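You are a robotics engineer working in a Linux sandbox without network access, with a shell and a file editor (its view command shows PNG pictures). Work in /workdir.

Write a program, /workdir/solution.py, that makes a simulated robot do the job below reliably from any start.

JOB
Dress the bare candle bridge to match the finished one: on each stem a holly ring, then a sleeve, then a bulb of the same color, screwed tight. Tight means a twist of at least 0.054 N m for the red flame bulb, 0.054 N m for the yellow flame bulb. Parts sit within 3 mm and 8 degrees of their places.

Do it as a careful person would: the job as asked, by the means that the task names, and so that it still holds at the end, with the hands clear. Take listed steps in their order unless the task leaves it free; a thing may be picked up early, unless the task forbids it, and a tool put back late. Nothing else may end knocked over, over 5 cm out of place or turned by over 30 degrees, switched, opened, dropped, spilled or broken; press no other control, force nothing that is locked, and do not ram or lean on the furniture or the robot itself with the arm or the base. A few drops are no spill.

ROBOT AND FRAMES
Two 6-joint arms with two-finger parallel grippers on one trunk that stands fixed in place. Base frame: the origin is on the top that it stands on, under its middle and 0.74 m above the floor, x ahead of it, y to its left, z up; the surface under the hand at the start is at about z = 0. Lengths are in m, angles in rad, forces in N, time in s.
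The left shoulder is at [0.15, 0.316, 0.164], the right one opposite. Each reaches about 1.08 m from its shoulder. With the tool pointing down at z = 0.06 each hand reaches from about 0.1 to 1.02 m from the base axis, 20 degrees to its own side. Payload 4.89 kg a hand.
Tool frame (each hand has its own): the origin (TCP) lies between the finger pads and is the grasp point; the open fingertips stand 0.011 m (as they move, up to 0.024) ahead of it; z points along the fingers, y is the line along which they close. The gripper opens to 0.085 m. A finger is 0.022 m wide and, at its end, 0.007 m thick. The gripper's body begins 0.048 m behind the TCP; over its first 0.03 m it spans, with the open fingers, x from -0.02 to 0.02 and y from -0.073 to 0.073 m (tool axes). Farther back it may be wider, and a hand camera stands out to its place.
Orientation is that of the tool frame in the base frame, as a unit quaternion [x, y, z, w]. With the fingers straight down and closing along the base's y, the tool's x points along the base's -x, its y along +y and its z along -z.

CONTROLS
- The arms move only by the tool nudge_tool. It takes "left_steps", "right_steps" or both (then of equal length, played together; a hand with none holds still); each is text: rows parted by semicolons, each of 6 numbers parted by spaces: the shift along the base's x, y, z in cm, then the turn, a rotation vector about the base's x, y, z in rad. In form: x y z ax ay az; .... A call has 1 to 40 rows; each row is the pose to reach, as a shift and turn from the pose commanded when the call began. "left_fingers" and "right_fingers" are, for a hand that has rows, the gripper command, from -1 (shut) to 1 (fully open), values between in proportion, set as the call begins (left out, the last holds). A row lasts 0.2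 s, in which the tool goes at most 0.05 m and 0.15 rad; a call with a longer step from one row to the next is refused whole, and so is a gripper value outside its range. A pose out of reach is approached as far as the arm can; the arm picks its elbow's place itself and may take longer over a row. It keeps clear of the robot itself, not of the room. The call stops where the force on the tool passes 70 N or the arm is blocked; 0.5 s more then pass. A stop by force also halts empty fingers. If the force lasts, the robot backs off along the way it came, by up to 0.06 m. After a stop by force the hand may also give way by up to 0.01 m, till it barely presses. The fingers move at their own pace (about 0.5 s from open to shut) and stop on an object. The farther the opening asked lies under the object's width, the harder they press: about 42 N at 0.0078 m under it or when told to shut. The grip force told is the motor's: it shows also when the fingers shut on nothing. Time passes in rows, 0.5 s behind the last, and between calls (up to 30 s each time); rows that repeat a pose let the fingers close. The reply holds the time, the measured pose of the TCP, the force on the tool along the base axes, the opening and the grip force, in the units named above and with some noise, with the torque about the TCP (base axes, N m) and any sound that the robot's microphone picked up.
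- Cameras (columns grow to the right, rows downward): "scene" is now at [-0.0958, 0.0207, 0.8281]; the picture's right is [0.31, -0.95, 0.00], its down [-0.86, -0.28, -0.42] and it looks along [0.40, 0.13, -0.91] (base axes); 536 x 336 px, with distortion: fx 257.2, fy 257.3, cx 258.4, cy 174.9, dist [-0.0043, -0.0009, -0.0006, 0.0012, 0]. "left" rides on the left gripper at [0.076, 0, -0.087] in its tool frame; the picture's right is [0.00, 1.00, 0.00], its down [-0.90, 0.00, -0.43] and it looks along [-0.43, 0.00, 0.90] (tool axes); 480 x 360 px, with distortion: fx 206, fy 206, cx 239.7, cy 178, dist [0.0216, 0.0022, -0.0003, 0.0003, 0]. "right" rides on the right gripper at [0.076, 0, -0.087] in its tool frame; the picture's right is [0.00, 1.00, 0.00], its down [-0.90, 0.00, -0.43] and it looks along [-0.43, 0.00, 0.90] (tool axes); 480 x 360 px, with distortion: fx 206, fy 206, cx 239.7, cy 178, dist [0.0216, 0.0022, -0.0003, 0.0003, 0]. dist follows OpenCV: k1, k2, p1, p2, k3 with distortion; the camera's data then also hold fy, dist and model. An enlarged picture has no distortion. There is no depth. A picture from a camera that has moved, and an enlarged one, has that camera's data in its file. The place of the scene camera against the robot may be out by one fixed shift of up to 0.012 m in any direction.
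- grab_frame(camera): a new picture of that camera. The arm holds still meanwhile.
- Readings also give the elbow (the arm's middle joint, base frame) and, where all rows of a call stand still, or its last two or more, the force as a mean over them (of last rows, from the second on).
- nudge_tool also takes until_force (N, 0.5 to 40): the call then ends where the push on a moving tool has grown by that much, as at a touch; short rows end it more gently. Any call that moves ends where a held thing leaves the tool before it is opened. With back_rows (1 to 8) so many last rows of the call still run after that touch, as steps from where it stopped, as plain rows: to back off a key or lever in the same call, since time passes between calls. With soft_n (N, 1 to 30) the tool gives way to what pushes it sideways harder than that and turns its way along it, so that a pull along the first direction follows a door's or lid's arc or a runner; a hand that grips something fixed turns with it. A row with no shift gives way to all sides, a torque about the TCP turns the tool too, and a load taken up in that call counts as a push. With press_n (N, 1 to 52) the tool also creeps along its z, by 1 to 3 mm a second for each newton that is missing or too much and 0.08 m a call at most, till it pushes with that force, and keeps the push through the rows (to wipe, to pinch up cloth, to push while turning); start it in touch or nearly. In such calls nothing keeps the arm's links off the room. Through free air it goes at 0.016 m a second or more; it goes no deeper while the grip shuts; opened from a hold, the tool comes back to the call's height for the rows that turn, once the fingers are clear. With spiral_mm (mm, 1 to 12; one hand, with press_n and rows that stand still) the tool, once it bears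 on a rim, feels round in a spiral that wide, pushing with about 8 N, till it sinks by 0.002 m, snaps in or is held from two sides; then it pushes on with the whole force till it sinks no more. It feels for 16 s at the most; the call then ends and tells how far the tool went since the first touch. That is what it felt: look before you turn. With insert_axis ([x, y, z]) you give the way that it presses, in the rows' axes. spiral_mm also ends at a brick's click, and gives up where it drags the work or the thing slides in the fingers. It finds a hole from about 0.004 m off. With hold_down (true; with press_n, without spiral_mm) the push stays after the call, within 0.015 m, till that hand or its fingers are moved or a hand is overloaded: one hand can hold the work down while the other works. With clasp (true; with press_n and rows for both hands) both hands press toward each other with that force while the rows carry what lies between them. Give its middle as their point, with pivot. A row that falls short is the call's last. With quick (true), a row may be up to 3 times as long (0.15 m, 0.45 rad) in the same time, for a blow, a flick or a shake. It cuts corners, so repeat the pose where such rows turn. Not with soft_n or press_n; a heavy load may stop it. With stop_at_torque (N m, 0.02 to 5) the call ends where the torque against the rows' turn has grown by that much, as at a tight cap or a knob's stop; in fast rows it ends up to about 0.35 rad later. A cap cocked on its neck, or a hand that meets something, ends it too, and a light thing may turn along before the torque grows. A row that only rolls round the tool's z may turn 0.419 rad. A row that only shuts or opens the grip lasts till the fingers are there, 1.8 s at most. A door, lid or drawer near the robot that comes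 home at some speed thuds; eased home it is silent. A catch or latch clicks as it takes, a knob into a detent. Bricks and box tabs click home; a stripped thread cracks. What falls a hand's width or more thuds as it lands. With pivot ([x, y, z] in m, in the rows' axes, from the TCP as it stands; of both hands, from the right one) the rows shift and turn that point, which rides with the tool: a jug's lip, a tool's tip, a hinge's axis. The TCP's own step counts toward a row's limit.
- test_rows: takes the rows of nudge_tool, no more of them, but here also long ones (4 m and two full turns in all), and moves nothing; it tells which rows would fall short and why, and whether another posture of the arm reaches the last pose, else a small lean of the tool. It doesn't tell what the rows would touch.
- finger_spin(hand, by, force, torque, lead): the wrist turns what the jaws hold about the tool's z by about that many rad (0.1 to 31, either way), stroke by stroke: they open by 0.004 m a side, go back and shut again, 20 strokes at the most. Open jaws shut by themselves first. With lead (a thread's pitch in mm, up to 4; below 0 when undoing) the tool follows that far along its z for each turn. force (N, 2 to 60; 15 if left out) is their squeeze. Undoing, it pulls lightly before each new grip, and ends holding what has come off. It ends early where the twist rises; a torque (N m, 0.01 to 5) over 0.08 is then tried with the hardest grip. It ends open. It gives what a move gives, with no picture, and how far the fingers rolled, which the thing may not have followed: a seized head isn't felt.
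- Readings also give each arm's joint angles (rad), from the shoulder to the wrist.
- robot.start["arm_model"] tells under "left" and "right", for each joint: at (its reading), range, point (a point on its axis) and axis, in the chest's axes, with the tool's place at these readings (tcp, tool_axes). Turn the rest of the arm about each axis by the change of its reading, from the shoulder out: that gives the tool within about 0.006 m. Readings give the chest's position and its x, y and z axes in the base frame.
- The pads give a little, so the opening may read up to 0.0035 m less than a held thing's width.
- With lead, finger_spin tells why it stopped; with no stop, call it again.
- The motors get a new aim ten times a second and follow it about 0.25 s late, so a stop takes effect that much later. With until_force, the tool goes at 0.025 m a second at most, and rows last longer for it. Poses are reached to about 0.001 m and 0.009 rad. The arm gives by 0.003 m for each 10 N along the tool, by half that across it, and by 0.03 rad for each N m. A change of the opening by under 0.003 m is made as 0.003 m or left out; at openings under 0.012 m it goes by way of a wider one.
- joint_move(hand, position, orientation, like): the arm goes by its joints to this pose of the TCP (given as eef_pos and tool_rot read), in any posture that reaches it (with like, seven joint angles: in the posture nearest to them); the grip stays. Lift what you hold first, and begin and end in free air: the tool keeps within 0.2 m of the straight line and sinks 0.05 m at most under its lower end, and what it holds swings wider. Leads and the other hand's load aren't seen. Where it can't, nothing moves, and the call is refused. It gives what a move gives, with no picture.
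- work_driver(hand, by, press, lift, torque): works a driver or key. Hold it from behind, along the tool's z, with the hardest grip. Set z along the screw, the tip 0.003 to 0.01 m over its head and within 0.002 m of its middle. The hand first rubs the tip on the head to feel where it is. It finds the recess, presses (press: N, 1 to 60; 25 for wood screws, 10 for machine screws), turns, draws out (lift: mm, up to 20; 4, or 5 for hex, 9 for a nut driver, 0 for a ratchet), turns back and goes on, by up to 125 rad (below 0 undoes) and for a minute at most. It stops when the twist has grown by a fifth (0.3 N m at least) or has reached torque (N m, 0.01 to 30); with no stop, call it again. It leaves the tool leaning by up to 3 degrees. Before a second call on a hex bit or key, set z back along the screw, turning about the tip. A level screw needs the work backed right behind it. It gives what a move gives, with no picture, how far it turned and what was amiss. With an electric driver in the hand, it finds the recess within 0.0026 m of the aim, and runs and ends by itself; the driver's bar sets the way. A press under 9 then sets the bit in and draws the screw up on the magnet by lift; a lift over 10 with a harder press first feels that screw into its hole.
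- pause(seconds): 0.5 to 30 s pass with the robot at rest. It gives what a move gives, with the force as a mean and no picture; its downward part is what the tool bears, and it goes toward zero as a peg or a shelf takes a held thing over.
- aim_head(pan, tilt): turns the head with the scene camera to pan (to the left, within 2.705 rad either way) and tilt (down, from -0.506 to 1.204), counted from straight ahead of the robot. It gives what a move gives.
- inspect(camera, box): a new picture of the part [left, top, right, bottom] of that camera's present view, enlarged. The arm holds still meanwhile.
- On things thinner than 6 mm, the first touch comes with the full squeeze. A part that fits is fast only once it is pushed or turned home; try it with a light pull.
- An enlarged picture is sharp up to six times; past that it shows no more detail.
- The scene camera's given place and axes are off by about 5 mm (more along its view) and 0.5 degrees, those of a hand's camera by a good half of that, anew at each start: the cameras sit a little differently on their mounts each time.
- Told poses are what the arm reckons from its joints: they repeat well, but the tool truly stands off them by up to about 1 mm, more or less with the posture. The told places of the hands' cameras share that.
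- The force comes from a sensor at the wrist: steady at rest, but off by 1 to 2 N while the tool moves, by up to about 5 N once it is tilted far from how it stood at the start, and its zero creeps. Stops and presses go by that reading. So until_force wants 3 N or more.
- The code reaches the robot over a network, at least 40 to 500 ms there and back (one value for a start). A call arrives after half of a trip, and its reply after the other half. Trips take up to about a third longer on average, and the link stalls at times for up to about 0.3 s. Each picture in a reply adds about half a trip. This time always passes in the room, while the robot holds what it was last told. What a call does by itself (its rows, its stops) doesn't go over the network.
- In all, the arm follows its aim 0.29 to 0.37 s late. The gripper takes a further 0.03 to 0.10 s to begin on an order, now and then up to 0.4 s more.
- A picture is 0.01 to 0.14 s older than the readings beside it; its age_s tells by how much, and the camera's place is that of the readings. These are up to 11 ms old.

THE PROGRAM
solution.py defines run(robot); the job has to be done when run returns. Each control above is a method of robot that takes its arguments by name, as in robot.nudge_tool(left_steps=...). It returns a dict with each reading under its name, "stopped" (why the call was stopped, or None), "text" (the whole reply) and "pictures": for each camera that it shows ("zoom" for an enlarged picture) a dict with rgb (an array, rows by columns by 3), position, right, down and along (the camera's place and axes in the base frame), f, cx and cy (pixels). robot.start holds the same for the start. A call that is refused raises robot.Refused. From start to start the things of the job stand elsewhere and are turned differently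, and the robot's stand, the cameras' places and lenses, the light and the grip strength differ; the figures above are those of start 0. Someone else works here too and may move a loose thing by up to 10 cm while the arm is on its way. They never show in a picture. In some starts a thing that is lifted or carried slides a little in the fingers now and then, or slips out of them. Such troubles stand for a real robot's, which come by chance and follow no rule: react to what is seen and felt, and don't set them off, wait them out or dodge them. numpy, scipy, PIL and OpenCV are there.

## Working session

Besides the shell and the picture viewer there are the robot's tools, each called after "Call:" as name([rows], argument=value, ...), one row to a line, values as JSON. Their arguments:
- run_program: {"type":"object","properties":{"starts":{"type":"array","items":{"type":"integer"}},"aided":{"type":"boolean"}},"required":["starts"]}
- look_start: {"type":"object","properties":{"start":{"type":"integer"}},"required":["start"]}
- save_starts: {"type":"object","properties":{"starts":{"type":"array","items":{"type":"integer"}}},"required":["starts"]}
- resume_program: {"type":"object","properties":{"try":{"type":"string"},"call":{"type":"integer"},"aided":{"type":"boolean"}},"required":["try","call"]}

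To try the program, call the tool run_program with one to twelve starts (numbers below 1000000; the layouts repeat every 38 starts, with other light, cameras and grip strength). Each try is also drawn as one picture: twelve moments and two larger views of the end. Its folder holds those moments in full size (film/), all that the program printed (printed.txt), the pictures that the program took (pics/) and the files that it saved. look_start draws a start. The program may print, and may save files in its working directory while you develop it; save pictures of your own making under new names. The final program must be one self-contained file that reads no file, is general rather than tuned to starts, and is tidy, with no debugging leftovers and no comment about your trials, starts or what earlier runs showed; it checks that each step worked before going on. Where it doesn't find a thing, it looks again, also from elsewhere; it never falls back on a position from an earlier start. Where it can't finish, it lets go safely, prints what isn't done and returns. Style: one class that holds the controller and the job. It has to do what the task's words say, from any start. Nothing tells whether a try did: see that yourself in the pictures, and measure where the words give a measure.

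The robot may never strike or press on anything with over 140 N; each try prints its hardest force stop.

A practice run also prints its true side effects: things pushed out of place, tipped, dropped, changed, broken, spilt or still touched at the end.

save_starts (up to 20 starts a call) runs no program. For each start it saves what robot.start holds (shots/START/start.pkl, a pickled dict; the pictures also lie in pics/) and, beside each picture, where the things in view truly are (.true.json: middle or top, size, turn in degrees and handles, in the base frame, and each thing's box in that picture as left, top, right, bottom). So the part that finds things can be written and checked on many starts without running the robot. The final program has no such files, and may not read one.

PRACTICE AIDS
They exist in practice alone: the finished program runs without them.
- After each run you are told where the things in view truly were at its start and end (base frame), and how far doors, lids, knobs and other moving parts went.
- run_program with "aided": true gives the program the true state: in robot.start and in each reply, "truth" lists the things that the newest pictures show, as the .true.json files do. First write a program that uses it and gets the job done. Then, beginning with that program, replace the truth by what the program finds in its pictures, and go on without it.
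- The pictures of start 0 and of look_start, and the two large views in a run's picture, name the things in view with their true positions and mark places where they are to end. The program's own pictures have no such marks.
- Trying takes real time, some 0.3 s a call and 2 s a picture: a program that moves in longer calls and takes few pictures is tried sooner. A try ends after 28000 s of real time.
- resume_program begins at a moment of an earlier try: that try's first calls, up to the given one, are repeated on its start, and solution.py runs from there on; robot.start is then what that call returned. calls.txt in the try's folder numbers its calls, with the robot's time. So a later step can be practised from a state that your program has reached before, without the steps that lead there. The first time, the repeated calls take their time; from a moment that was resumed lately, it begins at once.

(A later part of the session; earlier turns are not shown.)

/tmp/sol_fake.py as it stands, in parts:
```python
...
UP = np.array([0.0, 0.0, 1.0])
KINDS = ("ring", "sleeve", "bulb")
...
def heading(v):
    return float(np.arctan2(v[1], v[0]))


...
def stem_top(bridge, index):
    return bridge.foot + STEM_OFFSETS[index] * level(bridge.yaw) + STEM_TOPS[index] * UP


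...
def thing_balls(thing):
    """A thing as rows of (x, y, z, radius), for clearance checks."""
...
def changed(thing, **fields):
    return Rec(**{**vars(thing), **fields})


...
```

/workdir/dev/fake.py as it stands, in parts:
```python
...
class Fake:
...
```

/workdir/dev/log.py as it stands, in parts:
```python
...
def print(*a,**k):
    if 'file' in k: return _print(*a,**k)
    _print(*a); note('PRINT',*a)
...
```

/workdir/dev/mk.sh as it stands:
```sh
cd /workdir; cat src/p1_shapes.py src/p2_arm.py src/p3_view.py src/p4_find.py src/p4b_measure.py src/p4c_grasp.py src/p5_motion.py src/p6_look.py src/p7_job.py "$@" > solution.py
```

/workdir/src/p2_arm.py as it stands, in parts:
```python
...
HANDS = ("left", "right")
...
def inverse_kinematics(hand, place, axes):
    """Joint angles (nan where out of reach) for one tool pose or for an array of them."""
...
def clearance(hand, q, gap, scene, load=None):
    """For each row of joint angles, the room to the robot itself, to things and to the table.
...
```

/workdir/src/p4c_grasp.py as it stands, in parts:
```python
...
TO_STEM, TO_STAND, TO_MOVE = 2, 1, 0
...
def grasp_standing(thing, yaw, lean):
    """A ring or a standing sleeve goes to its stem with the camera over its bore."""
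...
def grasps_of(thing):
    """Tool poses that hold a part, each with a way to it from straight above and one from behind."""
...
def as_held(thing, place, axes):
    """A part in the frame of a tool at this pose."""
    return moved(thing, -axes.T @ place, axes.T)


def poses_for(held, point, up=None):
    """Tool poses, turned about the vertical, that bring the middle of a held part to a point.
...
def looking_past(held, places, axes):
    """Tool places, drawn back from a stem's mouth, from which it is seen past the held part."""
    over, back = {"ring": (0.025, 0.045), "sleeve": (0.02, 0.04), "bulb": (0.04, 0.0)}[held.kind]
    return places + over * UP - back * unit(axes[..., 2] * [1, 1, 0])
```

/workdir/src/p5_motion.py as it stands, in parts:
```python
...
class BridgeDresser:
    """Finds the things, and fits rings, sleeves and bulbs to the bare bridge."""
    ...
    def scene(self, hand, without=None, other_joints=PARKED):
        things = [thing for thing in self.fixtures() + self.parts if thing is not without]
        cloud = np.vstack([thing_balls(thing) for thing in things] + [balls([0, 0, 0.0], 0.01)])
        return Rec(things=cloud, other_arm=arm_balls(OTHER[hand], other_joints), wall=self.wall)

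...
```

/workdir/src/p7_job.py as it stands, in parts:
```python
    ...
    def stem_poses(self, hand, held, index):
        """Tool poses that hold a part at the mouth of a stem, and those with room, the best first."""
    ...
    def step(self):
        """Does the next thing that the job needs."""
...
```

```bash
cd /workdir && cat dev/fake.py dev/log.py dev/lg.py dev/sub.py; cat dev/lay.txt | head -50
```

```text
# kinematic stand-in with truth-based perception: catches typos and planning gaps
import numpy as np,pickle,sys,json,time,traceback
exec(open('/tmp/sol_fake.py').read().split('# DEV')[0])
def world(n,rng):
    T={}
    for c in('scene','left','right'):
        for t in json.load(open(f'/workdir/shots/{n}/pics/000_{c}.true.json'))['things']: T[t['name'],tuple(t['centre'])]=t
    F=[];P=[]
    for t in T.values():
        nm=t['name']; c=np.array(t['centre']); y=np.radians(t['yaw'])
        if 'bridge' in nm: F.append(fixture('bridge',[*c[:2],y],score=1,fin='fin' in nm))
        elif 'board' in nm or 'holder' in nm: F.append(fixture('board',[*c[:2],y],score=1))
    for t in sorted(T.values(),key=lambda t:t['tilt']):
        nm=t['name']; c=np.array(t['centre']); L=t['size'][2]
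        if 'bridge' in nm or 'board' in nm or 'holder' in nm: continue
        kind='ring' if 'ring' in nm else 'sleeve' if 'sleeve' in nm else 'bulb'; cl=np.vstack([outline_balls(x) for x in F+P])
        opts=[part(kind,c-ax*L/2,ax,length=L,colour=nm.split()[0] if kind=='bulb' else None,score=1) for ax in([UP] if t['tilt']<45 else level(rng.uniform(0,7,30)))]
        P.append(max(opts,key=lambda p:min(0,distance_between(thing_balls(p),cl))))
    want=[('ring',0.012,None)]*3+[('sleeve',SHORT,None)]*2+[('sleeve',TALL,None),('bulb',0.057,'yellow')]+[('bulb',0.057,'red')]*2
    for p in P: want.remove(next(w for w in want if w[0]==p.kind and abs(w[1]-p.length)<0.002 and w[2]==p.colour))
    for k,L,c in want:
        cl=np.vstack([outline_balls(x) for x in F+P]+[TRUNK]+[balls(SHOULDER[h]*[1,1,0],0.12) for h in HANDS])
        while True:
            p=part(k,[rng.uniform(0.1,0.45),rng.uniform(-0.4,0.4),0.011*(k=='bulb')],level(rng.uniform(0,7)) if k=='bulb' else UP,length=L,colour=c,score=1)
            if distance_between(thing_balls(p),cl)>0.01: P.append(p); break
    return F,P
wid=lambda t,R:t.length if abs(t.axis@R[:,1])>0.9 else WIDTH[t.kind]
class Fake:
    class Refused(Exception): pass
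    def __init__(s,n,seed):
        s.start=pickle.load(open(f'/workdir/shots/{n}/start.pkl','rb')); s.r=dict(s.start); s.r['text']='twist'; s.r['stopped']=None
        s.F,s.P=world(n,np.random.default_rng(seed)); s.held=None; s.pics=0; s.picks=0
    def tool(s,h): return np.array(s.r[h+'_eef_pos']),Rotation.from_quat(s.r[h+'_tool_rot']).as_matrix()
    def nudge_tool(s,**k):
        for h in HANDS:
            if h+'_steps' in k:
                rows=np.array([[float(x) for x in r.split()] for r in k[h+'_steps'].split(';')]); assert len(rows)<=40
                d=np.diff(np.vstack([np.zeros(6),rows]),axis=0); assert np.linalg.norm(d[:,:3],axis=1).max()<5.001
                Rs=Rotation.from_rotvec(np.vstack([np.zeros(3),rows[:,3:]])); assert (Rs[1:]*Rs[:-1].inv()).magnitude().max()<0.1501
                s.r['time_s']+=0.2*len(rows)+0.8; p0,R0=s.tool(h)
                if h+'_fingers' in k:
                    g=(k[h+'_fingers']+1)*0.0425
                    if s.held and g>s.w:
                        t=moved(s.held,p0,R0); s.held=None
                        if t.foot[2]<0.016: s.P.append(t)
                    near=[t for t in s.P if np.linalg.norm(middle(t)-p0)<0.05 and g<wid(t,R0) and abs((middle(t)-p0)@R0[:,1])<0.003]
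                    if near: s.held=as_held(near[0],p0,R0); s.P=[t for t in s.P if t is not near[0]]; s.picks+=1; s.w=wid(near[0],R0)
                    s.r[h+'_finger_gap']=s.w if s.held else g
                p=p0+rows[-1,:3]/100; R=turn(rows[-1,3:])@R0
                s.r['stopped']=None
                if k.get('until_force')==3: p=p+0.004*UP; s.r['stopped']='t'
                if k.get('until_force')==6 and s.held and s.held.kind=='bulb' and p[2]>0.09: p=p+0.005*UP; s.r['stopped']='t'
                if s.r[h+'_finger_gap']<0.001 and abs(p[2]-p0[2]+0.0007)<1e-4: s.P=[moved(t,(p-p0)*[.5,.5,0]) if np.linalg.norm(middle(t)-p0)<0.04 else t for t in s.P]
                q=inverse_kinematics(h,p,R)
                if not(np.all(q>JOINT_LOW-0.05) and np.all(q<JOINT_HIGH+0.05)): print('!! LIMIT',q,traceback.extract_stack()[-5].name)
                s.r[h+'_eef_pos']=p; s.r[h+'_tool_rot']=Rotation.from_matrix(R).as_quat(); s.r[h+'_joint angles']=np.insert(q,2,0)
                s.r[h+'_torque']=[0,0,0.12*(np.abs(rows[-1,3:]).max()>0.01)]
        return dict(s.r)
    def finger_spin(s,**k): return {**s.r,'fingers rolled':18.5}
    def inspect(s,camera,box):
        s.pics+=1; p,R=s.tool(camera); A=CAMERA_AXES@R.T; z=480/(box[2]-box[0])
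        return {'pictures':{'zoom':dict(rgb=np.zeros((358,480,3),'u1'),position=p+R@CAMERA_PLACE,right=A[0],down=A[1],along=A[2],f=206*z,cx=(240-box[0])*z,cy=(178-box[1])*z)}}
ok=lambda t:changed(t,score=1)
measure_loose=measure_held=measure_fitted=lambda v,t,*a,**k:ok(t)
BridgeDresser.check_stems=lambda s:None
measure_socket=lambda v,top,*a:ok(part('socket',top+1e-6))
find_fixtures=lambda v,kind:[changed(f) for f in W.F if f.kind==kind]
holly_on=lambda v,b:b.fin
bulb_colour=lambda v,p:'yellow' if p[0,2]>0.14 else 'red'
is_gone=lambda v,t:False
evidence=lambda v,l,p,*a:np.ones(len(p))
def add_layers(v,h): v.shown=np.ones((358,480),'f4')*~h; return v
find_parts=lambda v:[ok(t) for t in W.P if is_in_sight(v,t)]
for a in sys.argv[1:] or ['0']:
    n=int(a); t=time.time(); W=Fake(n%38,n); run(W); print('==',n,'cpu %.0f'%(time.time()-t),'robot %.0f'%W.r['time_s'],'pics',W.pics,'picks',W.picks,flush=True)
# DEV
import pickle,sys,traceback,time
np.set_printoptions(precision=4,suppress=True,linewidth=200)
_LOG=open('log.txt','w'); _PICS=[]; _FITS=[]; _E=[]
def note(*a): print('%6.1f'%_E[0].reading['time_s'],*a,file=_LOG,flush=True)
def mm(v): return np.round(1000*np.asarray(v),1).tolist()
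_print=print
def print(*a,**k):
    if 'file' in k: return _print(*a,**k)
    _print(*a); note('PRINT',*a)
def _wrap(name):
    f=globals()[name]
    def g(view,thing,*a,**k):
        out=f(view,thing,*a,**k); who=sys._getframe(1).f_code.co_name
        if who!='find_parts':
            t0=part('socket',thing) if name=='measure_socket' else thing
            _FITS.append(dict(fn=name,who=who,pic=view.index,before=vars(t0),after=vars(out),args=(a,k)))
            if who!='calibrate':
                R=view.tool_axes.T if name=='measure_held' else np.eye(3)
                note('  fit',who,out.kind,'pic',view.index,'score %.2f'%out.score,'at',mm(middle(out)),'dfoot',mm(R@(out.foot-t0.foot)),'daxis %.1f'%np.degrees(np.arccos(np.clip(out.axis@t0.axis,-1,1))),'z %.3f'%out.axis[2])
        return out
    globals()[name]=g
for _n in('measure_loose','measure_held','measure_socket','measure_fitted'): _wrap(_n)
class Exp(BridgeDresser):
    n=0
    def call(s,control,**a):
        r=super().call(control,**a); s.n+=1; h=s.hand
        extra=[x for x in r['text'].split('\n') if x and not x.startswith(('left_','right_','chest','head','time_s','right joint','left joint'))] if control!='inspect' else []
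        if control!='inspect' and (extra or 'until_force' in a or sys._getframe(2).f_code.co_name in('twist_after','set_fingers')):
            who=[f.name for f in traceback.extract_stack() if f.name not in('follow','feel','slide','call','g','rise')][-1]
            note('  #%d'%s.n,who,'p',mm(s.pose()[0]),'F',np.round(r[h+'_wrist_force'],1).tolist(),'Tz',r[h+'_torque'][2],'gap',r[h+'_finger_gap'],*[x[:130] for x in extra])
        return r
    def picture(s,box):
        v=super().picture(box); v.index=len(_PICS); p=dict(v.picture); p['rgb']=cv2.imencode('.png',p['rgb'])[1]
        _PICS.append(dict(pic=p,mount=s.mount[s.hand],hand=s.hand,q={h:s.joints(h) for h in HANDS},gap=s.gap(),wide=tuple(box)==WIDE_BOX,t=s.reading['time_s'],offset=s.offset[s.hand]))
        return v
def _trace(name):
    f=getattr(BridgeDresser,name)
    def g(s,*a,**k):
        note('#%d'%s.n,name,s.hand,*[x if not isinstance(x,Rec) else (x.kind,x.colour,x.length,mm(middle(x)),x.axis.round(2).tolist()) for x in a if not hasattr(x,'order')])
        out=f(s,*a,**k)
        if name=='survey':
            note('  bare',mm(s.bare.foot),round(s.bare.yaw,2),round(getattr(s.bare,"score",9),2),'fin',mm(s.finished.foot),round(s.finished.score,2),s.colours,'boards',len(s.boards))
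            for x in s.parts: note('  part',x.kind,x.colour,x.length,mm(middle(x)),x.axis.round(2).tolist(),round(x.score,2))
        if name=='calibrate': note('  mount',mm(s.mount[s.hand]),'bare',mm(s.bare.foot))
        if name=='enter': note('  depth',mm(out[2]-s.pose()[0][2]))
        return out
    setattr(Exp,name,g)
for _n in('survey','calibrate','examine','pick','set_down','enter','slip_on','stand_in','tighten','roll_aside','check_stems'): _trace(_n)
def run(robot):
    e=Exp(robot); _E.append(e)
    try: e.run()
    except Exception: print(traceback.format_exc())
    note('END cpu',time.process_time())
    pickle.dump(dict(pics=_PICS,fits=_FITS),open('log.pkl','wb'))
# load a logged run for offline work
import sys,time,glob,pickle
exec(open('/workdir/dev/ds.py').read())
exec(''.join(open('/workdir/src/'+f).read() for f in['p1_shapes.py','p2_arm.py','p3_view.py','p4_find.py','p4b_measure.py','p4c_grasp.py']))
np.set_printoptions(precision=4,suppress=True,linewidth=200)
def runs(pat):
    for d in sorted(glob.glob('/workdir/runs/'+pat)):
        try: yield d.split('/')[-1],pickle.load(open(d+'/log.pkl','rb'))
        except FileNotFoundError: pass
def view(L,i,mount=None):
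    e=L['pics'][i]; p=dict(e['pic']); p['rgb']=cv2.imdecode(p['rgb'],1); return make_view(p,e['mount'] if mount is None else mount)
def drawn(v,t,txt=''):
    im=v.rgb.copy()
    if t is not None:
        for p in project(v,edges_of(v,t)[0])[::2]: cv2.circle(im,tuple(int(round(np.clip(a,-999,999)*8)) for a in p),6,(0,255,255),-1,cv2.LINE_AA,3)
    cv2.putText(im,txt,(3,20),0,0.7,(0,0,255),2); return im
def refit(L,f):
    v=view(L,f['pic']); t=Rec(**{'gripped':False,**f['before']}); a,k=f['args']
    return v,globals()[f['fn']](v,t.foot if f['fn']=='measure_socket' else t,*a,**k)
if __name__=='__main__' and sys.argv[0].endswith('lg.py'):
    (n,L),=runs(sys.argv[1]); F={f['pic']:f for f in L['fits']}; ims=[]
    for i in map(int,sys.argv[2:]):
        f=F.get(i); ims.append(drawn(view(L,i),f and Rec(**{'gripped':False,**f['after']}),'%d %s'%(i,'%s %.2f'%(f['who'],f['after']['score']) if f else '')))
    tile(ims,min(4,len(ims)))
def wide(L,i):
    e=L['pics'][i]; v=view(L,i)
    clouds=[TRUNK]+[arm_balls(h,e['q'][h])[4*(h==e['hand']):] for h in HANDS]
    return add_layers(v,covered(v,np.vstack(clouds),0.004)|covered_by_fingers(v,e['gap']))
def sub(p,*pairs):
    p='/workdir/src/'+[f for f in __import__('os').listdir('/workdir/src') if f.startswith(p+'_')][0]; s=open(p).read()
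    for a,b in zip(pairs[::2],pairs[1::2]):
        assert s.count(a)==1,(p,a,s.count(a)); s=s.replace(a,b)
    open(p,'w').write(s)
== 0 [0.4382, 0.5691, 0.35] [0.3854, 0.0509, 0.3146] [0.311, 1.133] [-0.0001, -0.0001, 0.164] [-0.0958  0.0207  0.8281]
    bare candle bridge [0.252, 0.09, 0.071] [0.25, 0.072, 0.142] -92.0 0 [0.0, 0.142] 
    bulb holder [0.21, -0.14, 0.01] [0.16, 0.05, 0.02] -90.0 0 [0.0, 0.02] 
    finished candle bridge [0.51, 0.12, 0.093] [0.25, 0.072, 0.186] -90.0 0 [0.0, 0.186] 
    holly ring [0.084, 0.076, 0.006] [0.05, 0.05, 0.012] -19.0 0 [0.0, 0.012] 
    holly ring [0.183, 0.35, 0.006] [0.05, 0.05, 0.012] 178.0 0 [0.0, 0.012] 
    holly ring [0.407, 0.108, 0.006] [0.05, 0.05, 0.012] -20.0 0 [0.0, 0.012] 
    peg board [0.28, 0.38, 0.013] [0.16, 0.056, 0.026] -90.0 0 [0.0, 0.026] 
    red flame bulb [0.283, -0.122, 0.011] [0.022, 0.022, 0.057] 86.0 90 [0.0, 0.022] 
    red flame bulb [0.352, 0.011, 0.011] [0.022, 0.022, 0.057] -163.0 90 [-0.003, 0.024] 
    short candle sleeve [0.023, 0.139, 0.03] [0.024, 0.024, 0.06] -35.0 0 [0.0, 0.06] 
    short candle sleeve [0.139, 0.284, 0.03] [0.024, 0.024, 0.06] 103.0 0 [0.0, 0.06] 
    tall candle sleeve [0.407, 0.183, 0.043] [0.024, 0.024, 0.085] 55.0 0 [0.0, 0.085] 
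    yellow flame bulb [0.12, -0.174, 0.011] [0.022, 0.022, 0.057] 127.0 90 [0.0, 0.022] 
== 1 [0.5871, 0.5104, 0.2681] [0.561, -0.0253, 0.3125] [0.119, 1.129] [-0.0002, -0.0001, 0.1639] [-0.0928  0.008   0.8282]
    bare candle bridge [0.24, -0.019, 0.071] [0.25, 0.072, 0.142] -144.0 0 [0.0, 0.142] 
    finished candle bridge [0.61, -0.03, 0.093] [0.25, 0.072, 0.186] -90.0 0 [0.0, 0.186] 
    holly ring [0.292, 0.186, 0.006] [0.05, 0.05, 0.012] -76.0 0 [0.0, 0.012] 
    holly ring [0.458, -0.022, 0.006] [0.05, 0.05, 0.012] 164.0 0 [0.0, 0.012] 
    holly ring [0.474, 0.351, 0.006] [0.05, 0.05, 0.012] -20.0 0 [0.0, 0.012] 
    peg board [0.38, 0.23, 0.013] [0.16, 0.056, 0.026] -90.0 0 [0.0, 0.026] 
    red flame bulb [0.096, -0.235, 0.011] [0.022, 0.022, 0.057] 99.0 90 [0.0, 0.022] 
    red flame bulb [0.275, -0.177, 0.011] [0.022, 0.022, 0.057] 160.0 90 [-0.003, 0.024] 
    short candle sleeve [0.134, 0.224, 0.03] [0.024, 0.024, 0.06] -53.0 0 [0.0, 0.06] 
    short candle sleeve [0.522, 0.073, 0.03] [0.024, 0.024, 0.06] -21.0 0 [0.0, 0.06] 
    tall candle sleeve [0.308, 0.346, 0.043] [0.024, 0.024, 0.085] -126.0 0 [0.0, 0.085] 
    yellow flame bulb [0.376, -0.117, 0.011] [0.022, 0.022, 0.057] 92.0 90 [0.0, 0.022] 
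== 2 [0.6321, 0.1971, 0.2623] [0.5583, -0.2408, 0.29] [-0.11, 1.063] [0.0001, 0.0001, 0.1639] [-0.0873 -0.008   0.833 ]
    bare candle bridge [0.258, -0.137, 0.071] [0.25, 0.072, 0.142] 172.0 0 [0.0, 0.142] 
    bulb holder [0.269, -0.321, 0.01] [0.16, 0.05, 0.02] -114.0 0 [0.0, 0.02] 
    finished candle bridge [0.61, -0.08, 0.093] [0.25, 0.072, 0.186] -90.0 0 [0.0, 0.186] 
    holly ring [0.272, 0.183, 0.006] [0.05, 0.05, 0.012] -23.0 0 [0.0, 0.012] 
    holly ring [0.358, 0.325, 0.006] [0.05, 0.05, 0.012] -132.0 0 [0.0, 0.012] 
    holly ring [0.528, 0.227, 0.006] [0.05, 0.05, 0.012] 76.0 0 [0.0, 0.012] 
    peg board [0.38, 0.18, 0.013] [0.16, 0.056, 0.026] -90.0 0 [0.0, 0.026] 
    red flame bulb [0.242, -0.266, 0.011] [0.022, 0.022, 0.057] -164.0 90 [-0.003, 0.024] 
    red flame bulb [0.41, -0.452, 0.011] [0.022, 0.022, 0.057] -140.0 90 [0.0, 0.022] 
    short candle sleeve [0.201, 0.025, 0.03] [0.024, 0.024, 0.06] 145.0 0 [0.0, 0.06] 
    short candle sleeve [0.455, 0.132, 0.03] [0.024, 0.024, 0.06] 116.0 0 [0.0, 0.06] 
    tall candle sleeve [0.331, 0.349, 0.043] [0.024, 0.024, 0.085] -85.0 0 [0.0, 0.085] 
    yellow flame bulb [0.406, -0.267, 0.011] [0.022, 0.022, 0.057] -124.0 90 [0.0, 0.022] 
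== 3 [0.5499, 0.1164, 0.312] [0.642, -0.4617, 0.2887] [0.037, 1.129] [0.0, 0.0001, 0.1641] [-0.0923  0.0026  0.8283]
    bare candle bridge [0.369, -0.096, 0.071] [0.25, 0.072, 0.142] 68.0 0 [0.0, 0.142] 
    finished candle bridge [0.56, -0.13, 0.093] [0.25, 0.072, 0.186] -90.0 0 [0.0, 0.186] 
    holly ring [0.128, 0.233, 0.006] [0.05, 0.05, 0.012] -45.0 0 [0.0, 0.012] 
    holly ring [0.148, 0.074, 0.006] [0.05, 0.05, 0.012] 26.0 0 [0.0, 0.012] 
    holly ring [0.229, -0.034, 0.006] [0.05, 0.05, 0.012] 8.0 0 [0.0, 0.012] 
    peg board [0.33, 0.13, 0.013] [0.16, 0.056, 0.026] -90.0 0 [0.0, 0.026] 
    red flame bulb [0.346, -0.291, 0.011] [0.022, 0.022, 0.057] -138.0 90 [-0.003, 0.024] 
    short candle sleeve [0.097, -0.118, 0.03] [0.024, 0.024, 0.06] -88.0 0 [0.0, 0.06] 
```

```bash
cd /workdir && grep -rh -i "rolled" runs/*/printed.txt runs/*/log.txt runs/*/calls.txt | cut -c1-400 | head -20; sh dev/mk.sh; cp solution.py /tmp/sol_fake.py; (timeout 560 python3 dev/fake.py $(seq 0 18) > /tmp/f1.txt 2>&1 &) ; timeout 560 python3 dev/fake.py $(seq 19 37) > /tmp/f2.txt 2>&1; sleep 10; grep -v "is tight" /tmp/f1.txt /tmp/f2.txt -h | uniq -c | cut -c1-200
```

```text
     ['fingers rolled: 3.002', 'strokes: 2']
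{'stopped': None, 'time_s': 62.9, 'head pan, tilt': [0.311, 1.133], 'fingers rolled': 3.002, 'strokes': 2, 'pictures': {}}
     ['fingers rolled: 3.002', 'strokes: 3']
{'stopped': None, 'time_s': 80.2, 'head pan, tilt': [0.311, 1.133], 'fingers rolled': 3.002, 'strokes': 3, 'pictures': {}}
     ['fingers rolled: 3.002', 'strokes: 2']
{'stopped': None, 'time_s': 96.6, 'head pan, tilt': [0.311, 1.133], 'fingers rolled': 3.002, 'strokes': 2, 'pictures': {}}
     ['fingers rolled: 3.002', 'strokes: 3']
{'stopped': None, 'time_s': 119.2, 'head pan, tilt': [0.311, 1.133], 'fingers rolled': 3.002, 'strokes': 3, 'pictures': {}}
     ['fingers rolled: 12.008', 'strokes: 5']
     ['fingers rolled: 12.008', 'strokes: 5']
     ['fingers rolled: 6.004', 'strokes: 3']
     ['fingers rolled: 6.004', 'strokes: 4']
     ['fingers rolled: 6.004', 'strokes: 4']
     ['fingers rolled: 0.489', 'strokes: 2', 'stopped: the twist at the wrist rose to the torque asked for']
     ['fingers rolled: 15.533', 'strokes: 6']
 574.7   #231 tighten p [193.1, -59.8, 129.9] F [-0.6, -0.1, -0.5] Tz 0.01 gap 0.0321 fingers rolled: 10.001 strokes: 5
 619.8   #232 tighten p [193.0, -60.2, 126.8] F [-0.2, -0.2, -0.3] Tz 0.0 gap 0.0324 fingers rolled: 8.744 strokes: 6 stopped: the twist at the wrist rose to the torque asked for
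 725.7   #264 tighten p [276.5, -44.7, 175.3] F [-0.8, -0.5, -0.4] Tz 0.01 gap 0.0324 fingers rolled: 10.001 strokes: 5
 770.0   #265 tighten p [276.6, -44.2, 171.7] F [-0.9, -0.2, -0.3] Tz 0.0 gap 0.0324 fingers rolled: 8.43 strokes: 6 stopped: the twist at the wrist rose to the torque asked for
 877.2   #298 tighten p [359.6, -28.9, 130.7] F [-0.8, -0.5, -0.2] Tz 0.0 gap 0.0324 fingers rolled: 10.001 strokes: 5
      1 == 0 cpu 10 robot 512 pics 92 picks 10
      1 == 1 cpu 9 robot 483 pics 88 picks 9
      1 == 2 cpu 11 robot 521 pics 91 picks 10
      1 == 3 cpu 9 robot 488 pics 88 picks 9
      1 == 4 cpu 9 robot 520 pics 92 picks 10
      1 == 5 cpu 12 robot 520 pics 92 picks 10
      1 == 6 cpu 12 robot 506 pics 92 picks 10
      1 == 7 cpu 10 robot 514 pics 92 picks 10
      1 == 8 cpu 9 robot 480 pics 88 picks 9
      1 == 9 cpu 13 robot 530 pics 96 picks 11
      1 == 10 cpu 11 robot 479 pics 88 picks 9
      1 == 11 cpu 9 robot 481 pics 88 picks 9
      1 == 12 cpu 10 robot 490 pics 91 picks 10
      1 == 13 cpu 8 robot 489 pics 88 picks 9
      1 == 14 cpu 9 robot 485 pics 88 picks 9
      1 == 19 cpu 9 robot 482 pics 88 picks 9
      1 == 20 cpu 8 robot 494 pics 88 picks 9
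      1 == 21 cpu 12 robot 530 pics 92 picks 10
      1 == 22 cpu 10 robot 488 pics 88 picks 9
      1 == 23 cpu 10 robot 536 pics 92 picks 10
      1 == 24 cpu 10 robot 488 pics 88 picks 9
      1 == 25 cpu 8 robot 487 pics 88 picks 9
      1 == 26 cpu 9 robot 481 pics 88 picks 9
      1 == 27 cpu 9 robot 489 pics 88 picks 9
      1 == 28 cpu 9 robot 460 pics 88 picks 9
      1 == 29 cpu 9 robot 522 pics 92 picks 10
      1 == 30 cpu 8 robot 480 pics 88 picks 9
      1 == 31 cpu 9 robot 486 pics 88 picks 9
      1 == 32 cpu 10 robot 516 pics 92 picks 10
      1 == 33 cpu 15 robot 540 pics 92 picks 10
      1 == 34 cpu 10 robot 493 pics 88 picks 9
      1 == 35 cpu 14 robot 555 pics 96 picks 11
      1 == 36 cpu 9 robot 487 pics 88 picks 9
      1 == 37 cpu 11 robot 517 pics 92 picks 10
```

```bash
cd /workdir && pkill -f fake.py; grep -A14 "== 15 " dev/lay.txt; cat > dev/t30.py <<'EOF'
import sys
sys.argv=['x']
src=open('/workdir/dev/fake.py').read().split("for a in sys.argv[1:]")[0]
exec(src)
W=Fake(15,15); B=BridgeDresser(W)
B.step();B.step();B.step()
print(B.bare.foot,B.bare.yaw,[stem_top(B.bare,i) for i in range(3)])
for kind in KINDS:
    t=[p for p in B.parts if p.kind==kind][0]
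    G=grasps_of(t)
    seen=set()
    for g in G:
        if g.use!=TO_STEM: continue
        h=as_held(t,g.place,g.axes); key=tuple(np.round(np.r_[h.foot,h.axis],3))
        if key in seen: continue
        seen.add(key)
        if kind=='sleeve': h=changed(h)
        print(kind,key,[[len(B.stem_poses(hand,h,i)[2]) for i in range(3)] for hand in HANDS])
EOF
python3 dev/t30.py
```

```text
== 15 [0.4665, 0.3114, 0.2979] [0.5444, -0.1364, 0.2812] [0.202, 1.145] [-0.0001, -0.0001, 0.1639] [-0.095   0.0133  0.8272]
    bare candle bridge [0.23, -0.024, 0.071] [0.25, 0.072, 0.142] 178.0 0 [0.0, 0.142] 
    bulb holder [0.21, -0.24, 0.01] [0.16, 0.05, 0.02] -90.0 0 [0.0, 0.02] 
    finished candle bridge [0.51, 0.02, 0.093] [0.25, 0.072, 0.186] -90.0 0 [0.0, 0.186] 
    holly ring [0.205, 0.27, 0.006] [0.05, 0.05, 0.012] -109.0 0 [0.0, 0.012] 
    holly ring [0.238, 0.41, 0.006] [0.05, 0.05, 0.012] 0.0 0 [0.0, 0.012] 
    holly ring [0.417, 0.02, 0.006] [0.05, 0.05, 0.012] -93.0 0 [0.0, 0.012] 
    peg board [0.28, 0.28, 0.013] [0.16, 0.056, 0.026] -90.0 0 [0.0, 0.026] 
    red flame bulb [0.1, -0.18, 0.011] [0.022, 0.022, 0.057] 161.0 90 [0.0, 0.022] 
    red flame bulb [0.354, -0.097, 0.011] [0.022, 0.022, 0.057] -95.0 90 [0.0, 0.022] 
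    short candle sleeve [0.074, 0.105, 0.03] [0.024, 0.024, 0.06] -110.0 0 [0.0, 0.06] 
    short candle sleeve [0.504, 0.183, 0.03] [0.024, 0.024, 0.06] 100.0 0 [0.0, 0.06] 
    tall candle sleeve [0.243, 0.154, 0.043] [0.024, 0.024, 0.085] 52.0 0 [0.0, 0.085] 
    yellow flame bulb [0.374, -0.163, 0.011] [0.022, 0.022, 0.057] 11.0 90 [0.0, 0.022] 
== 16 [0.5132, 0.3093, 0.3309] [0.5778, -0.1885, 0.2669] [0.101, 1.101] [0.0001, 0.0, 0.164] [-0.0903  0.0072  0.8302]
[ 0.230002 -0.023998  0.      ] -0.034906585039967984 [array([ 0.14505378, -0.02103154,  0.096     ]), array([ 0.230002, -0.023998,  0.142   ]), array([ 0.31495022, -0.02696446,  0.096     ])]
ring (np.float64(-0.008), np.float64(0.0), np.float64(0.024), np.float64(0.523), np.float64(0.0), np.float64(-0.853)) [[0, 22, 11], [0, 23, 11]]
ring (np.float64(-0.009), np.float64(0.0), np.float64(0.024), np.float64(0.644), np.float64(0.0), np.float64(-0.765)) [[0, 18, 11], [0, 22, 11]]
sleeve (np.float64(-0.049), np.float64(0.0), np.float64(0.062), np.float64(0.644), np.float64(0.0), np.float64(-0.765)) [[17, 22, 22], [18, 23, 21]]
bulb (np.float64(-0.026), np.float64(0.0), np.float64(0.029), np.float64(0.921), np.float64(0.0), np.float64(-0.389)) [[8, 19, 12], [8, 17, 12]]
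bulb (np.float64(-0.024), np.float64(0.0), np.float64(0.034), np.float64(0.853), np.float64(0.0), np.float64(-0.523)) [[9, 19, 17], [9, 17, 16]]
bulb (np.float64(-0.028), np.float64(0.0), np.float64(0.023), np.float64(0.969), np.float64(0.0), np.float64(-0.247)) [[6, 14, 8], [6, 15, 9]]
bulb (np.float64(-0.028), np.float64(0.0), np.float64(0.018), np.float64(0.995), np.float64(0.0), np.float64(-0.1)) [[4, 11, 6], [3, 12, 8]]
```

```bash
cd /workdir && cat > dev/t30.py <<'EOF'
import sys
sys.argv=['x']
src=open('/workdir/dev/fake.py').read().split("for a in sys.argv[1:]")[0]
exec(src)
np.set_printoptions(precision=1,suppress=True,linewidth=200)
W=Fake(15,15); B=BridgeDresser(W)
B.step();B.step();B.step()
t=[p for p in B.parts if p.kind=='ring'][0]
for lean in(-0.55,-0.4,-0.25):
  g=grasp_standing(t,0.,lean); h=as_held(t,g.place,g.axes)
  top=stem_top(B.bare,0); places,axes=poses_for(h,top+h.length/2*UP)
  print('lean',lean)
  for hand in HANDS:
    for i in range(24):
        rows=[clearance(hand,inverse_kinematics(hand,places[i:i+1]+d*UP,axes[i:i+1]),0.059,B.scene(hand))[0,:2]*1000 for d in(-0.066,-0.045,-0.02,0,0.04)]
        lp=clearance(hand,inverse_kinematics(hand,looking_past(h,places,axes)[i:i+1],axes[i:i+1]),0.049,B.scene(hand),thing_balls(h))[0,:2]*1000
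        if np.min(rows)>-12: print(hand,round(np.degrees(heading(-axes[i][:,2]))),*rows,'|',lp)
EOF
python3 dev/t30.py; grep -n "bare candle" dev/lay.txt | awk '{print $5,$6,$11}' | tr '\n' ';'
```

```text
lean -0.55
left 0 [20. -9.] [20. -9.] [20.   1.1] [20.  18.4] [20.  48.4] | [20.   5.7]
left 15 [20. -9.] [20. -9.] [20.   2.5] [20.  21.4] [20.  48.4] | [20.   7.3]
left 30 [20. -9.] [20. -6.] [20.   4.2] [20.  19.8] [20. 43.] | [20.   5.1]
left 45 [20. -9.] [20. -9.] [20.  -2.7] [20.   8.5] [20.  32.7] | [20.  13.3]
left 60 [13.1 -4.2] [12.4 -4.2] [20.  -4.2] [20.  5.] [20.  26.6] | [20.  27.1]
left 75 [ 2.1 -1.5] [8.2 3.6] [16.4  6.2] [20.  12.3] [20. 31.] | [20.  29.3]
left 90 [-6.2  0.3] [ 1.3 11.7] [ 7.6 14.7] [20.  16.8] [20.  36.5] | [20.  29.3]
left 135 [-9.3  7. ] [ 1.7 20.5] [16.7 20.5] [20.  22.3] [20.  45.6] | [12.  29.3]
left -105 [-4.7  3.3] [ 1.4 12.6] [10.6 19.9] [20.  21.7] [20.  38.8] | [20.  29.3]
left -90 [ 6.3 -0.5] [5.  8.8] [20.  13.5] [20.  15.6] [20.  35.3] | [20.  29.3]
left -75 [17.2 -1.2] [15.3  2. ] [20.   3.4] [20.  10.8] [20.  28.9] | [20.  29.3]
left -60 [20.  -7.2] [20.  -7.2] [20.  -7.2] [20.   4.1] [20.  27.3] | [20.  23.3]
left -45 [20. -9.] [20. -9.] [20.   0.9] [20.  11.5] [20.  35.5] | [20.  10.4]
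left -30 [20. -9.] [20. -9.] [20.   2.7] [20.  22.3] [20.  45.3] | [20.   5.9]
left -15 [20. -9.] [20. -9.] [20.   2.7] [20.  19.5] [20.  48.4] | [20.   7.9]
right 0 [20. -9.] [20. -9.] [20.   1.1] [20.  18.4] [20.  48.4] | [20.   5.7]
right 15 [20. -9.] [20. -9.] [20.   2.5] [20.  21.4] [20.  48.4] | [20.   7.3]
right 30 [20. -9.] [20. -6.] [20.   4.2] [20.  19.8] [20. 43.] | [20.   5.1]
right 45 [20. -9.] [20. -9.] [20.  -2.7] [20.   8.5] [20.  32.7] | [20.  13.3]
right 60 [13.1 -4.2] [12.4 -4.2] [20.  -4.2] [20.  5.] [20.  26.6] | [20.  27.1]
right 75 [ 2.1 -1.5] [8.2 3.6] [16.4  6.2] [20.  12.3] [20. 31.] | [20.  29.3]
right 90 [-6.2  0.3] [ 1.3 11.7] [ 7.6 14.7] [20.  16.8] [20.  36.5] | [20.  29.3]
right 135 [-9.3  7. ] [ 0.8 20.5] [ 5.9 20.5] [ 9.7 22.3] [17.4 45.6] | [-12.4  29.3]
right -165 [-8.4  7. ] [ 4.3 20.5] [ 7.4 20.5] [10.  22.3] [15.6 48.4] | [-1.4 29.3]
right -105 [-4.7  3.3] [ 1.4 12.6] [10.6 19.9] [20.  21.7] [20.  38.8] | [14.5 29.3]
right -90 [ 6.3 -0.5] [5.  8.8] [20.  13.5] [20.  15.6] [20.  35.3] | [20.  29.3]
right -75 [17.2 -1.2] [15.3  2. ] [20.   3.4] [20.  10.8] [20.  28.9] | [20.  29.3]
right -60 [20.  -7.2] [20.  -7.2] [20.  -7.2] [20.   4.1] [20.  27.3] | [20.  23.3]
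right -45 [20. -9.] [20. -9.] [20.   0.9] [20.  11.5] [20.  35.5] | [20.  10.4]
right -30 [20. -9.] [20. -9.] [20.   2.7] [20.  22.3] [20.  45.3] | [20.   5.9]
right -15 [20. -9.] [20. -9.] [20.   2.7] [20.  19.5] [20.  48.4] | [20.   7.9]
lean -0.4
left 0 [20. -9.] [20. -9.] [20.   9.2] [20.  22.2] [20.  48.5] | [20.   5.7]
left 15 [20.  -5.6] [20.  -0.1] [20.  11.6] [20.  22.2] [20.  48.5] | [20.   9.9]
left 30 [20. -6.] [20.  -4.7] [20.  13.2] [20.  22.2] [20.  48.5] | [20.   8.2]
left 45 [18.6 -9. ] [16.3 -0.9] [20.   8.8] [20.  18.4] [20.  38.7] | [20.  13.5]
left 60 [ 6.5 -4.2] [10.7 -4.2] [20.  -4.1] [20.   8.4] [20.  31.4] | [20.  25.3]
left 75 [ 1.1 -0.9] [4.1 3.6] [16.6  5.2] [20.  12.3] [20.  32.9] | [20.  29.3]
left 90 [-6.2  0.3] [2.6 6.6] [11.3 12.1] [20.  15.5] [20.  36.1] | [20.  29.3]
left 105 [-10.5   3.4] [-1.7 13.5] [ 6.5 17.8] [20.  19.2] [20.  37.3] | [20.  29.3]
left 135 [2.9 5. ] [11.7 18.7] [20.  20.5] [20.  22.2] [20.  43.3] | [20.  29.3]
left 150 [-1.7  5. ] [19.2 20.5] [20.  20.5] [20.  22.2] [20.  48.5] | [12.2 29.3]
left 165 [-1.8  5. ] [16.1 20.5] [20.  20.5] [20.  22.2] [20.  48.5] | [-9.9 29.3]
left 180 [-0.9  5. ] [ 6.8 20.5] [11.9 20.5] [15.6 22.2] [20.  48.5] | [-18.4  29.3]
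left -165 [1. 5.] [ 5.1 20.5] [ 9.5 20.5] [13.3 22.2] [20.  48.5] | [-18.4  29.3]
left -150 [-5.8  5. ] [ 4.7 20.5] [13.5 20.5] [17.3 22.2] [20.  48.5] | [-10.7  29.3]
left -135 [-4.9  5. ] [ 4.7 18.2] [11.4 20.5] [20.  22.2] [20.  41.5] | [ 7.5 29.3]
left -105 [-6.3  3.1] [ 1.4 12.6] [10.8 15.7] [20.  17.2] [20.  37.2] | [20.  29.3]
left -90 [0.2 0.6] [3.3 5.7] [18.  10.5] [20.  14.9] [20.  35.3] | [20.  29.3]
left -75 [11.6  0.6] [9. 2.] [20.   2.8] [20.  10.8] [20.  31.6] | [20.  29.3]
left -60 [20.  -7.2] [20.  -7.2] [20.  -2.8] [20.   9.9] [20.  32.5] | [20. 22.]
left -45 [20.  -5.2] [20.   2.9] [20.  12.7] [20.  21.6] [20.  41.6] | [20.  11.2]
left -30 [20. -9.] [20.  -3.2] [20.  13.8] [20.  22.2] [20.  48.5] | [20.   9.7]
left -15 [20.  -5.9] [20.  -5.9] [20.   9.6] [20.  22.2] [20.  48.5] | [20.   7.9]
right 0 [20. -9.] [20. -9.] [20.   9.2] [20.  22.2] [20.  48.5] | [20.   5.7]
right 15 [20.  -5.6] [20.  -0.1] [20.  11.6] [20.  22.2] [20.  48.5] | [20.   9.9]
right 30 [20. -6.] [20.  -4.7] [20.  13.2] [20.  22.2] [20.  48.5] | [20.   8.2]
right 45 [18.6 -9. ] [16.3 -0.9] [20.   8.8] [20.  18.4] [20.  38.7] | [20.  13.5]
right 60 [ 6.5 -4.2] [10.7 -4.2] [20.  -4.1] [20.   8.4] [20.  31.4] | [20.  25.3]
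right 75 [ 1.1 -0.9] [4.1 3.6] [16.6  5.2] [20.  12.3] [20.  32.9] | [20.  29.3]
right 90 [-6.2  0.3] [2.6 6.6] [11.3 12.1] [20.  15.5] [20.  36.1] | [20.  29.3]
right 105 [-10.5   3.4] [-1.7 13.5] [ 6.5 17.8] [20.  19.2] [20.  37.3] | [20.  29.3]
right 120 [-11.5   4.1] [-0.5 16.3] [10.3 20.5] [20.  22.2] [20. 38.] | [20.  29.3]
right 135 [2.9 5. ] [11.7 18.7] [20.  20.5] [20.  22.2] [20.  43.3] | [ 9.9 29.3]
right 150 [-1.7  5. ] [18.2 20.5] [20.  20.5] [20.  22.2] [20.  48.5] | [-4.6 29.3]
right 165 [-1.8  5. ] [15.2 20.5] [19.9 20.5] [20.  22.2] [20.  48.5] | [-12.4  29.3]
right 180 [-0.9  5. ] [15.7 20.5] [20.  20.5] [20.  22.2] [20.  48.5] | [-13.3  29.3]
right -165 [3.4 5. ] [17.8 20.5] [20.  20.5] [20.  22.2] [20.  48.5] | [10.6 29.3]
right -150 [-5.8  5. ] [ 4.7 20.5] [16.2 20.5] [20.  22.2] [20.  48.5] | [19.5 29.3]
right -135 [-4.9  5. ] [ 4.7 18.2] [11.4 20.5] [20.  22.2] [20.  41.5] | [20.  29.3]
right -105 [-6.3  3.1] [ 1.4 12.6] [10.8 15.7] [20.  17.2] [20.  37.2] | [20.  29.3]
right -90 [0.2 0.6] [3.3 5.7] [18.  10.5] [20.  14.9] [20.  35.3] | [20.  29.3]
right -75 [11.6  0.6] [9. 2.] [20.   2.8] [20.  10.8] [20.  31.6] | [20.  29.3]
right -60 [20.  -7.2] [20.  -7.2] [20.  -2.8] [20.   9.9] [20.  32.5] | [20. 22.]
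right -45 [20.  -5.2] [20.   2.9] [20.  12.7] [20.  21.6] [20.  41.6] | [20.  11.2]
right -30 [20. -9.] [20.  -3.2] [20.  13.8] [20.  22.2] [20.  48.5] | [20.   9.7]
right -15 [20.  -5.9] [20.  -5.9] [20.   9.6] [20.  22.2] [20.  48.5] | [20.   7.9]
lean -0.25
left 0 [20.  -1.5] [20.   3.8] [20.  20.5] [20.  22.2] [20.  48.6] | [20.   5.7]
left 15 [20.   0.7] [20.   3.9] [20.  20.5] [20.  22.2] [20.  48.6] | [20.   9.9]
left 30 [20.   1.6] [20.   9.5] [20.  20.5] [20.  22.2] [20.  48.6] | [20. 11.]
left 45 [10.3  1.6] [11.  12.1] [20.  19.7] [20.  22.2] [20.  44.5] | [20.  14.1]
left 60 [ 3.3 -4.2] [ 7.7 -2. ] [19.7  3.2] [20.  13.7] [20.  35.9] | [20.  23.7]
left 75 [-2.2  0.5] [1.9 3.6] [17.   4.9] [20.  12.3] [20.  34.6] | [20.  29.3]
left 90 [-4.9  0.9] [2.6 5.7] [13.8  9.6] [20.  14.8] [20.  35.8] | [20.  29.3]
left 105 [-10.5   1.6] [-1.  10.2] [ 9.5 13.6] [20.  14.6] [20.  35.3] | [20.  29.3]
left 135 [12.7  1.6] [20. 16.] [20.  20.5] [20.  22.2] [20.  41.5] | [20.  29.3]
left 150 [13.2  1.6] [20.  18.8] [20.  20.5] [20.  22.2] [20.  48.6] | [18.4 29.3]
left 165 [10.1  1.6] [20.  20.5] [20.  20.5] [20.  22.2] [20.  48.6] | [14.6 29.3]
left 180 [10.4  1.6] [20.  20.5] [20.  20.5] [20.  22.2] [20.  48.6] | [14.1 29.3]
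left -165 [11.7  1.6] [20.  20.5] [20.  20.5] [20.  22.2] [20.  48.6] | [14.5 29.3]
left -150 [5.3 1.6] [14.1 17.5] [20.  20.5] [20.  22.2] [20.  47.5] | [18.1 29.3]
left -135 [-4.   1.6] [ 6.4 15. ] [14.7 20.5] [20.  22.2] [20.  39.8] | [20.  29.3]
left -120 [-10.3   1.6] [ 0.6 14. ] [11.  20.2] [20. 21.] [20.  35.9] | [20.  29.3]
left -105 [-6.8  1.6] [1.4 7.2] [11.4 11.7] [20. 14.] [20.  35.6] | [20.  29.3]
left -90 [-3.2  1.1] [2.7 5.7] [16.2  8.7] [20.  14.6] [20.  35.3] | [20.  29.3]
left -75 [4.2 1.6] [3.3 2. ] [18.8  2.9] [20.  11.1] [20.  34.3] | [20.  29.3]
left -60 [18.6 -3.8] [15.7  1.2] [20.   7.3] [20.  16.5] [20.  37.6] | [20. 21.]
left -45 [20.   1.6] [20.   9.4] [20.  20.5] [20.  22.2] [20.  47.5] | [20.  12.6]
left -30 [20.   1.6] [20.  12.1] [20.  20.5] [20.  22.2] [20.  48.6] | [20.  12.9]
left -15 [20.  -2.7] [20.   2.2] [20.  20.5] [20.  22.2] [20.  48.6] | [20.   7.9]
right 0 [20.  -1.5] [20.   3.8] [20.  20.5] [20.  22.2] [20.  48.6] | [20.   5.7]
right 15 [20.   0.7] [20.   3.9] [20.  20.5] [20.  22.2] [20.  48.6] | [20.   9.9]
right 30 [20.   1.6] [20.   9.5] [20.  20.5] [20.  22.2] [20.  48.6] | [20. 11.]
right 45 [10.3  1.6] [11.  12.1] [20.  19.7] [20.  22.2] [20.  44.5] | [20.  14.1]
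right 60 [ 3.3 -4.2] [ 7.7 -2. ] [19.7  3.2] [20.  13.7] [20.  35.9] | [20.  23.7]
right 75 [-2.2  0.5] [1.9 3.6] [17.   4.9] [20.  12.3] [20.  34.6] | [20.  29.3]
right 90 [-4.9  0.9] [2.6 5.7] [13.8  9.6] [20.  14.8] [20.  35.8] | [20.  29.3]
right 105 [-10.5   1.6] [-1.  10.2] [ 9.5 13.6] [20.  14.6] [20.  35.3] | [20.  29.3]
right 120 [-0.6  1.6] [ 7.1 14.2] [16.2 20.5] [20.  22.2] [20.  36.5] | [20.  29.3]
right 135 [12.7  1.6] [20. 16.] [20.  20.5] [20.  22.2] [20.  41.5] | [20.  29.3]
right 150 [13.2  1.6] [20.  18.8] [20.  20.5] [20.  22.2] [20.  48.6] | [18.4 29.3]
right 165 [10.1  1.6] [20.  20.5] [20.  20.5] [20.  22.2] [20.  48.6] | [14.6 29.3]
right 180 [10.4  1.6] [20.  20.5] [20.  20.5] [20.  22.2] [20.  48.6] | [14.1 29.3]
right -165 [11.7  1.6] [20.  20.5] [20.  20.5] [20.  22.2] [20.  48.6] | [16.8 29.3]
right -150 [5.3 1.6] [14.1 17.5] [20.  20.5] [20.  22.2] [20.  47.5] | [19.5 29.3]
right -135 [-4.   1.6] [ 6.4 15. ] [14.7 20.5] [20.  22.2] [20.  39.8] | [20.  29.3]
right -105 [-6.8  1.6] [1.4 7.2] [11.4 11.7] [20. 14.] [20.  35.6] | [20.  29.3]
right -90 [-3.2  1.1] [2.7 5.7] [16.2  8.7] [20.  14.6] [20.  35.3] | [20.  29.3]
right -75 [4.2 1.6] [3.3 2. ] [18.8  2.9] [20.  11.1] [20.  34.3] | [20.  29.3]
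right -60 [18.6 -3.8] [15.7  1.2] [20.   7.3] [20.  16.5] [20.  37.6] | [20. 21.]
right -45 [20.   1.6] [20.   9.4] [20.  20.5] [20.  22.2] [20.  47.5] | [20.  12.6]
right -30 [20.   1.6] [20.  12.1] [20.  20.5] [20.  22.2] [20.  48.6] | [20.  12.9]
right -15 [20.  -2.7] [20.   2.2] [20.  20.5] [20.  22.2] [20.  48.6] | [20.   7.9]
[0.252, 0.09, -92.0;[0.24, -0.019, -144.0;[0.258, -0.137, 172.0;[0.369, -0.096, 68.0;[0.277, -0.043, -169.0;[0.37, -0.165, -178.0;[0.402, 0.154, -160.0;[0.255, -0.028, -7.0;[0.354, -0.066, -89.0;[0.28, -0.13, -90.0;[0.41, -0.27, 114.0;[0.248, -0.075, 117.0;[0.315, 0.014, -84.0;[0.411, -0.076, 100.0;[0.295, 0.033, -8.0;[0.23, -0.024, 178.0;[0.408, -0.071, 94.0;[0.405, 0.008, 157.0;[0.326, -0.099, -92.0;[0.297, 0.058, 83.0;[0.253, -0.122, 178.0;[0.421, -0.048, -26.0;[0.424, -0.199, 85.0;[0.232, 0.032, -88.0;[0.339, -0.152, -88.0;[0.382, -0.058, -2.0;[0.358, 0.03, -94.0;[0.411, 0.046, 112.0;[0.365, -0.097, 175.0;[0.286, -0.129, -86.0;[0.415, -0.043, 6.0;[0.305, -0.069, -91.0;[0.329, 0.154, -92.0;[0.26, -0.115, -134.0;[0.278, -0.032, 176.0;[0.301, 0.033, -87.0;[0.423, -0.074, -152.0;[0.322, -0.055, -84.0;
```

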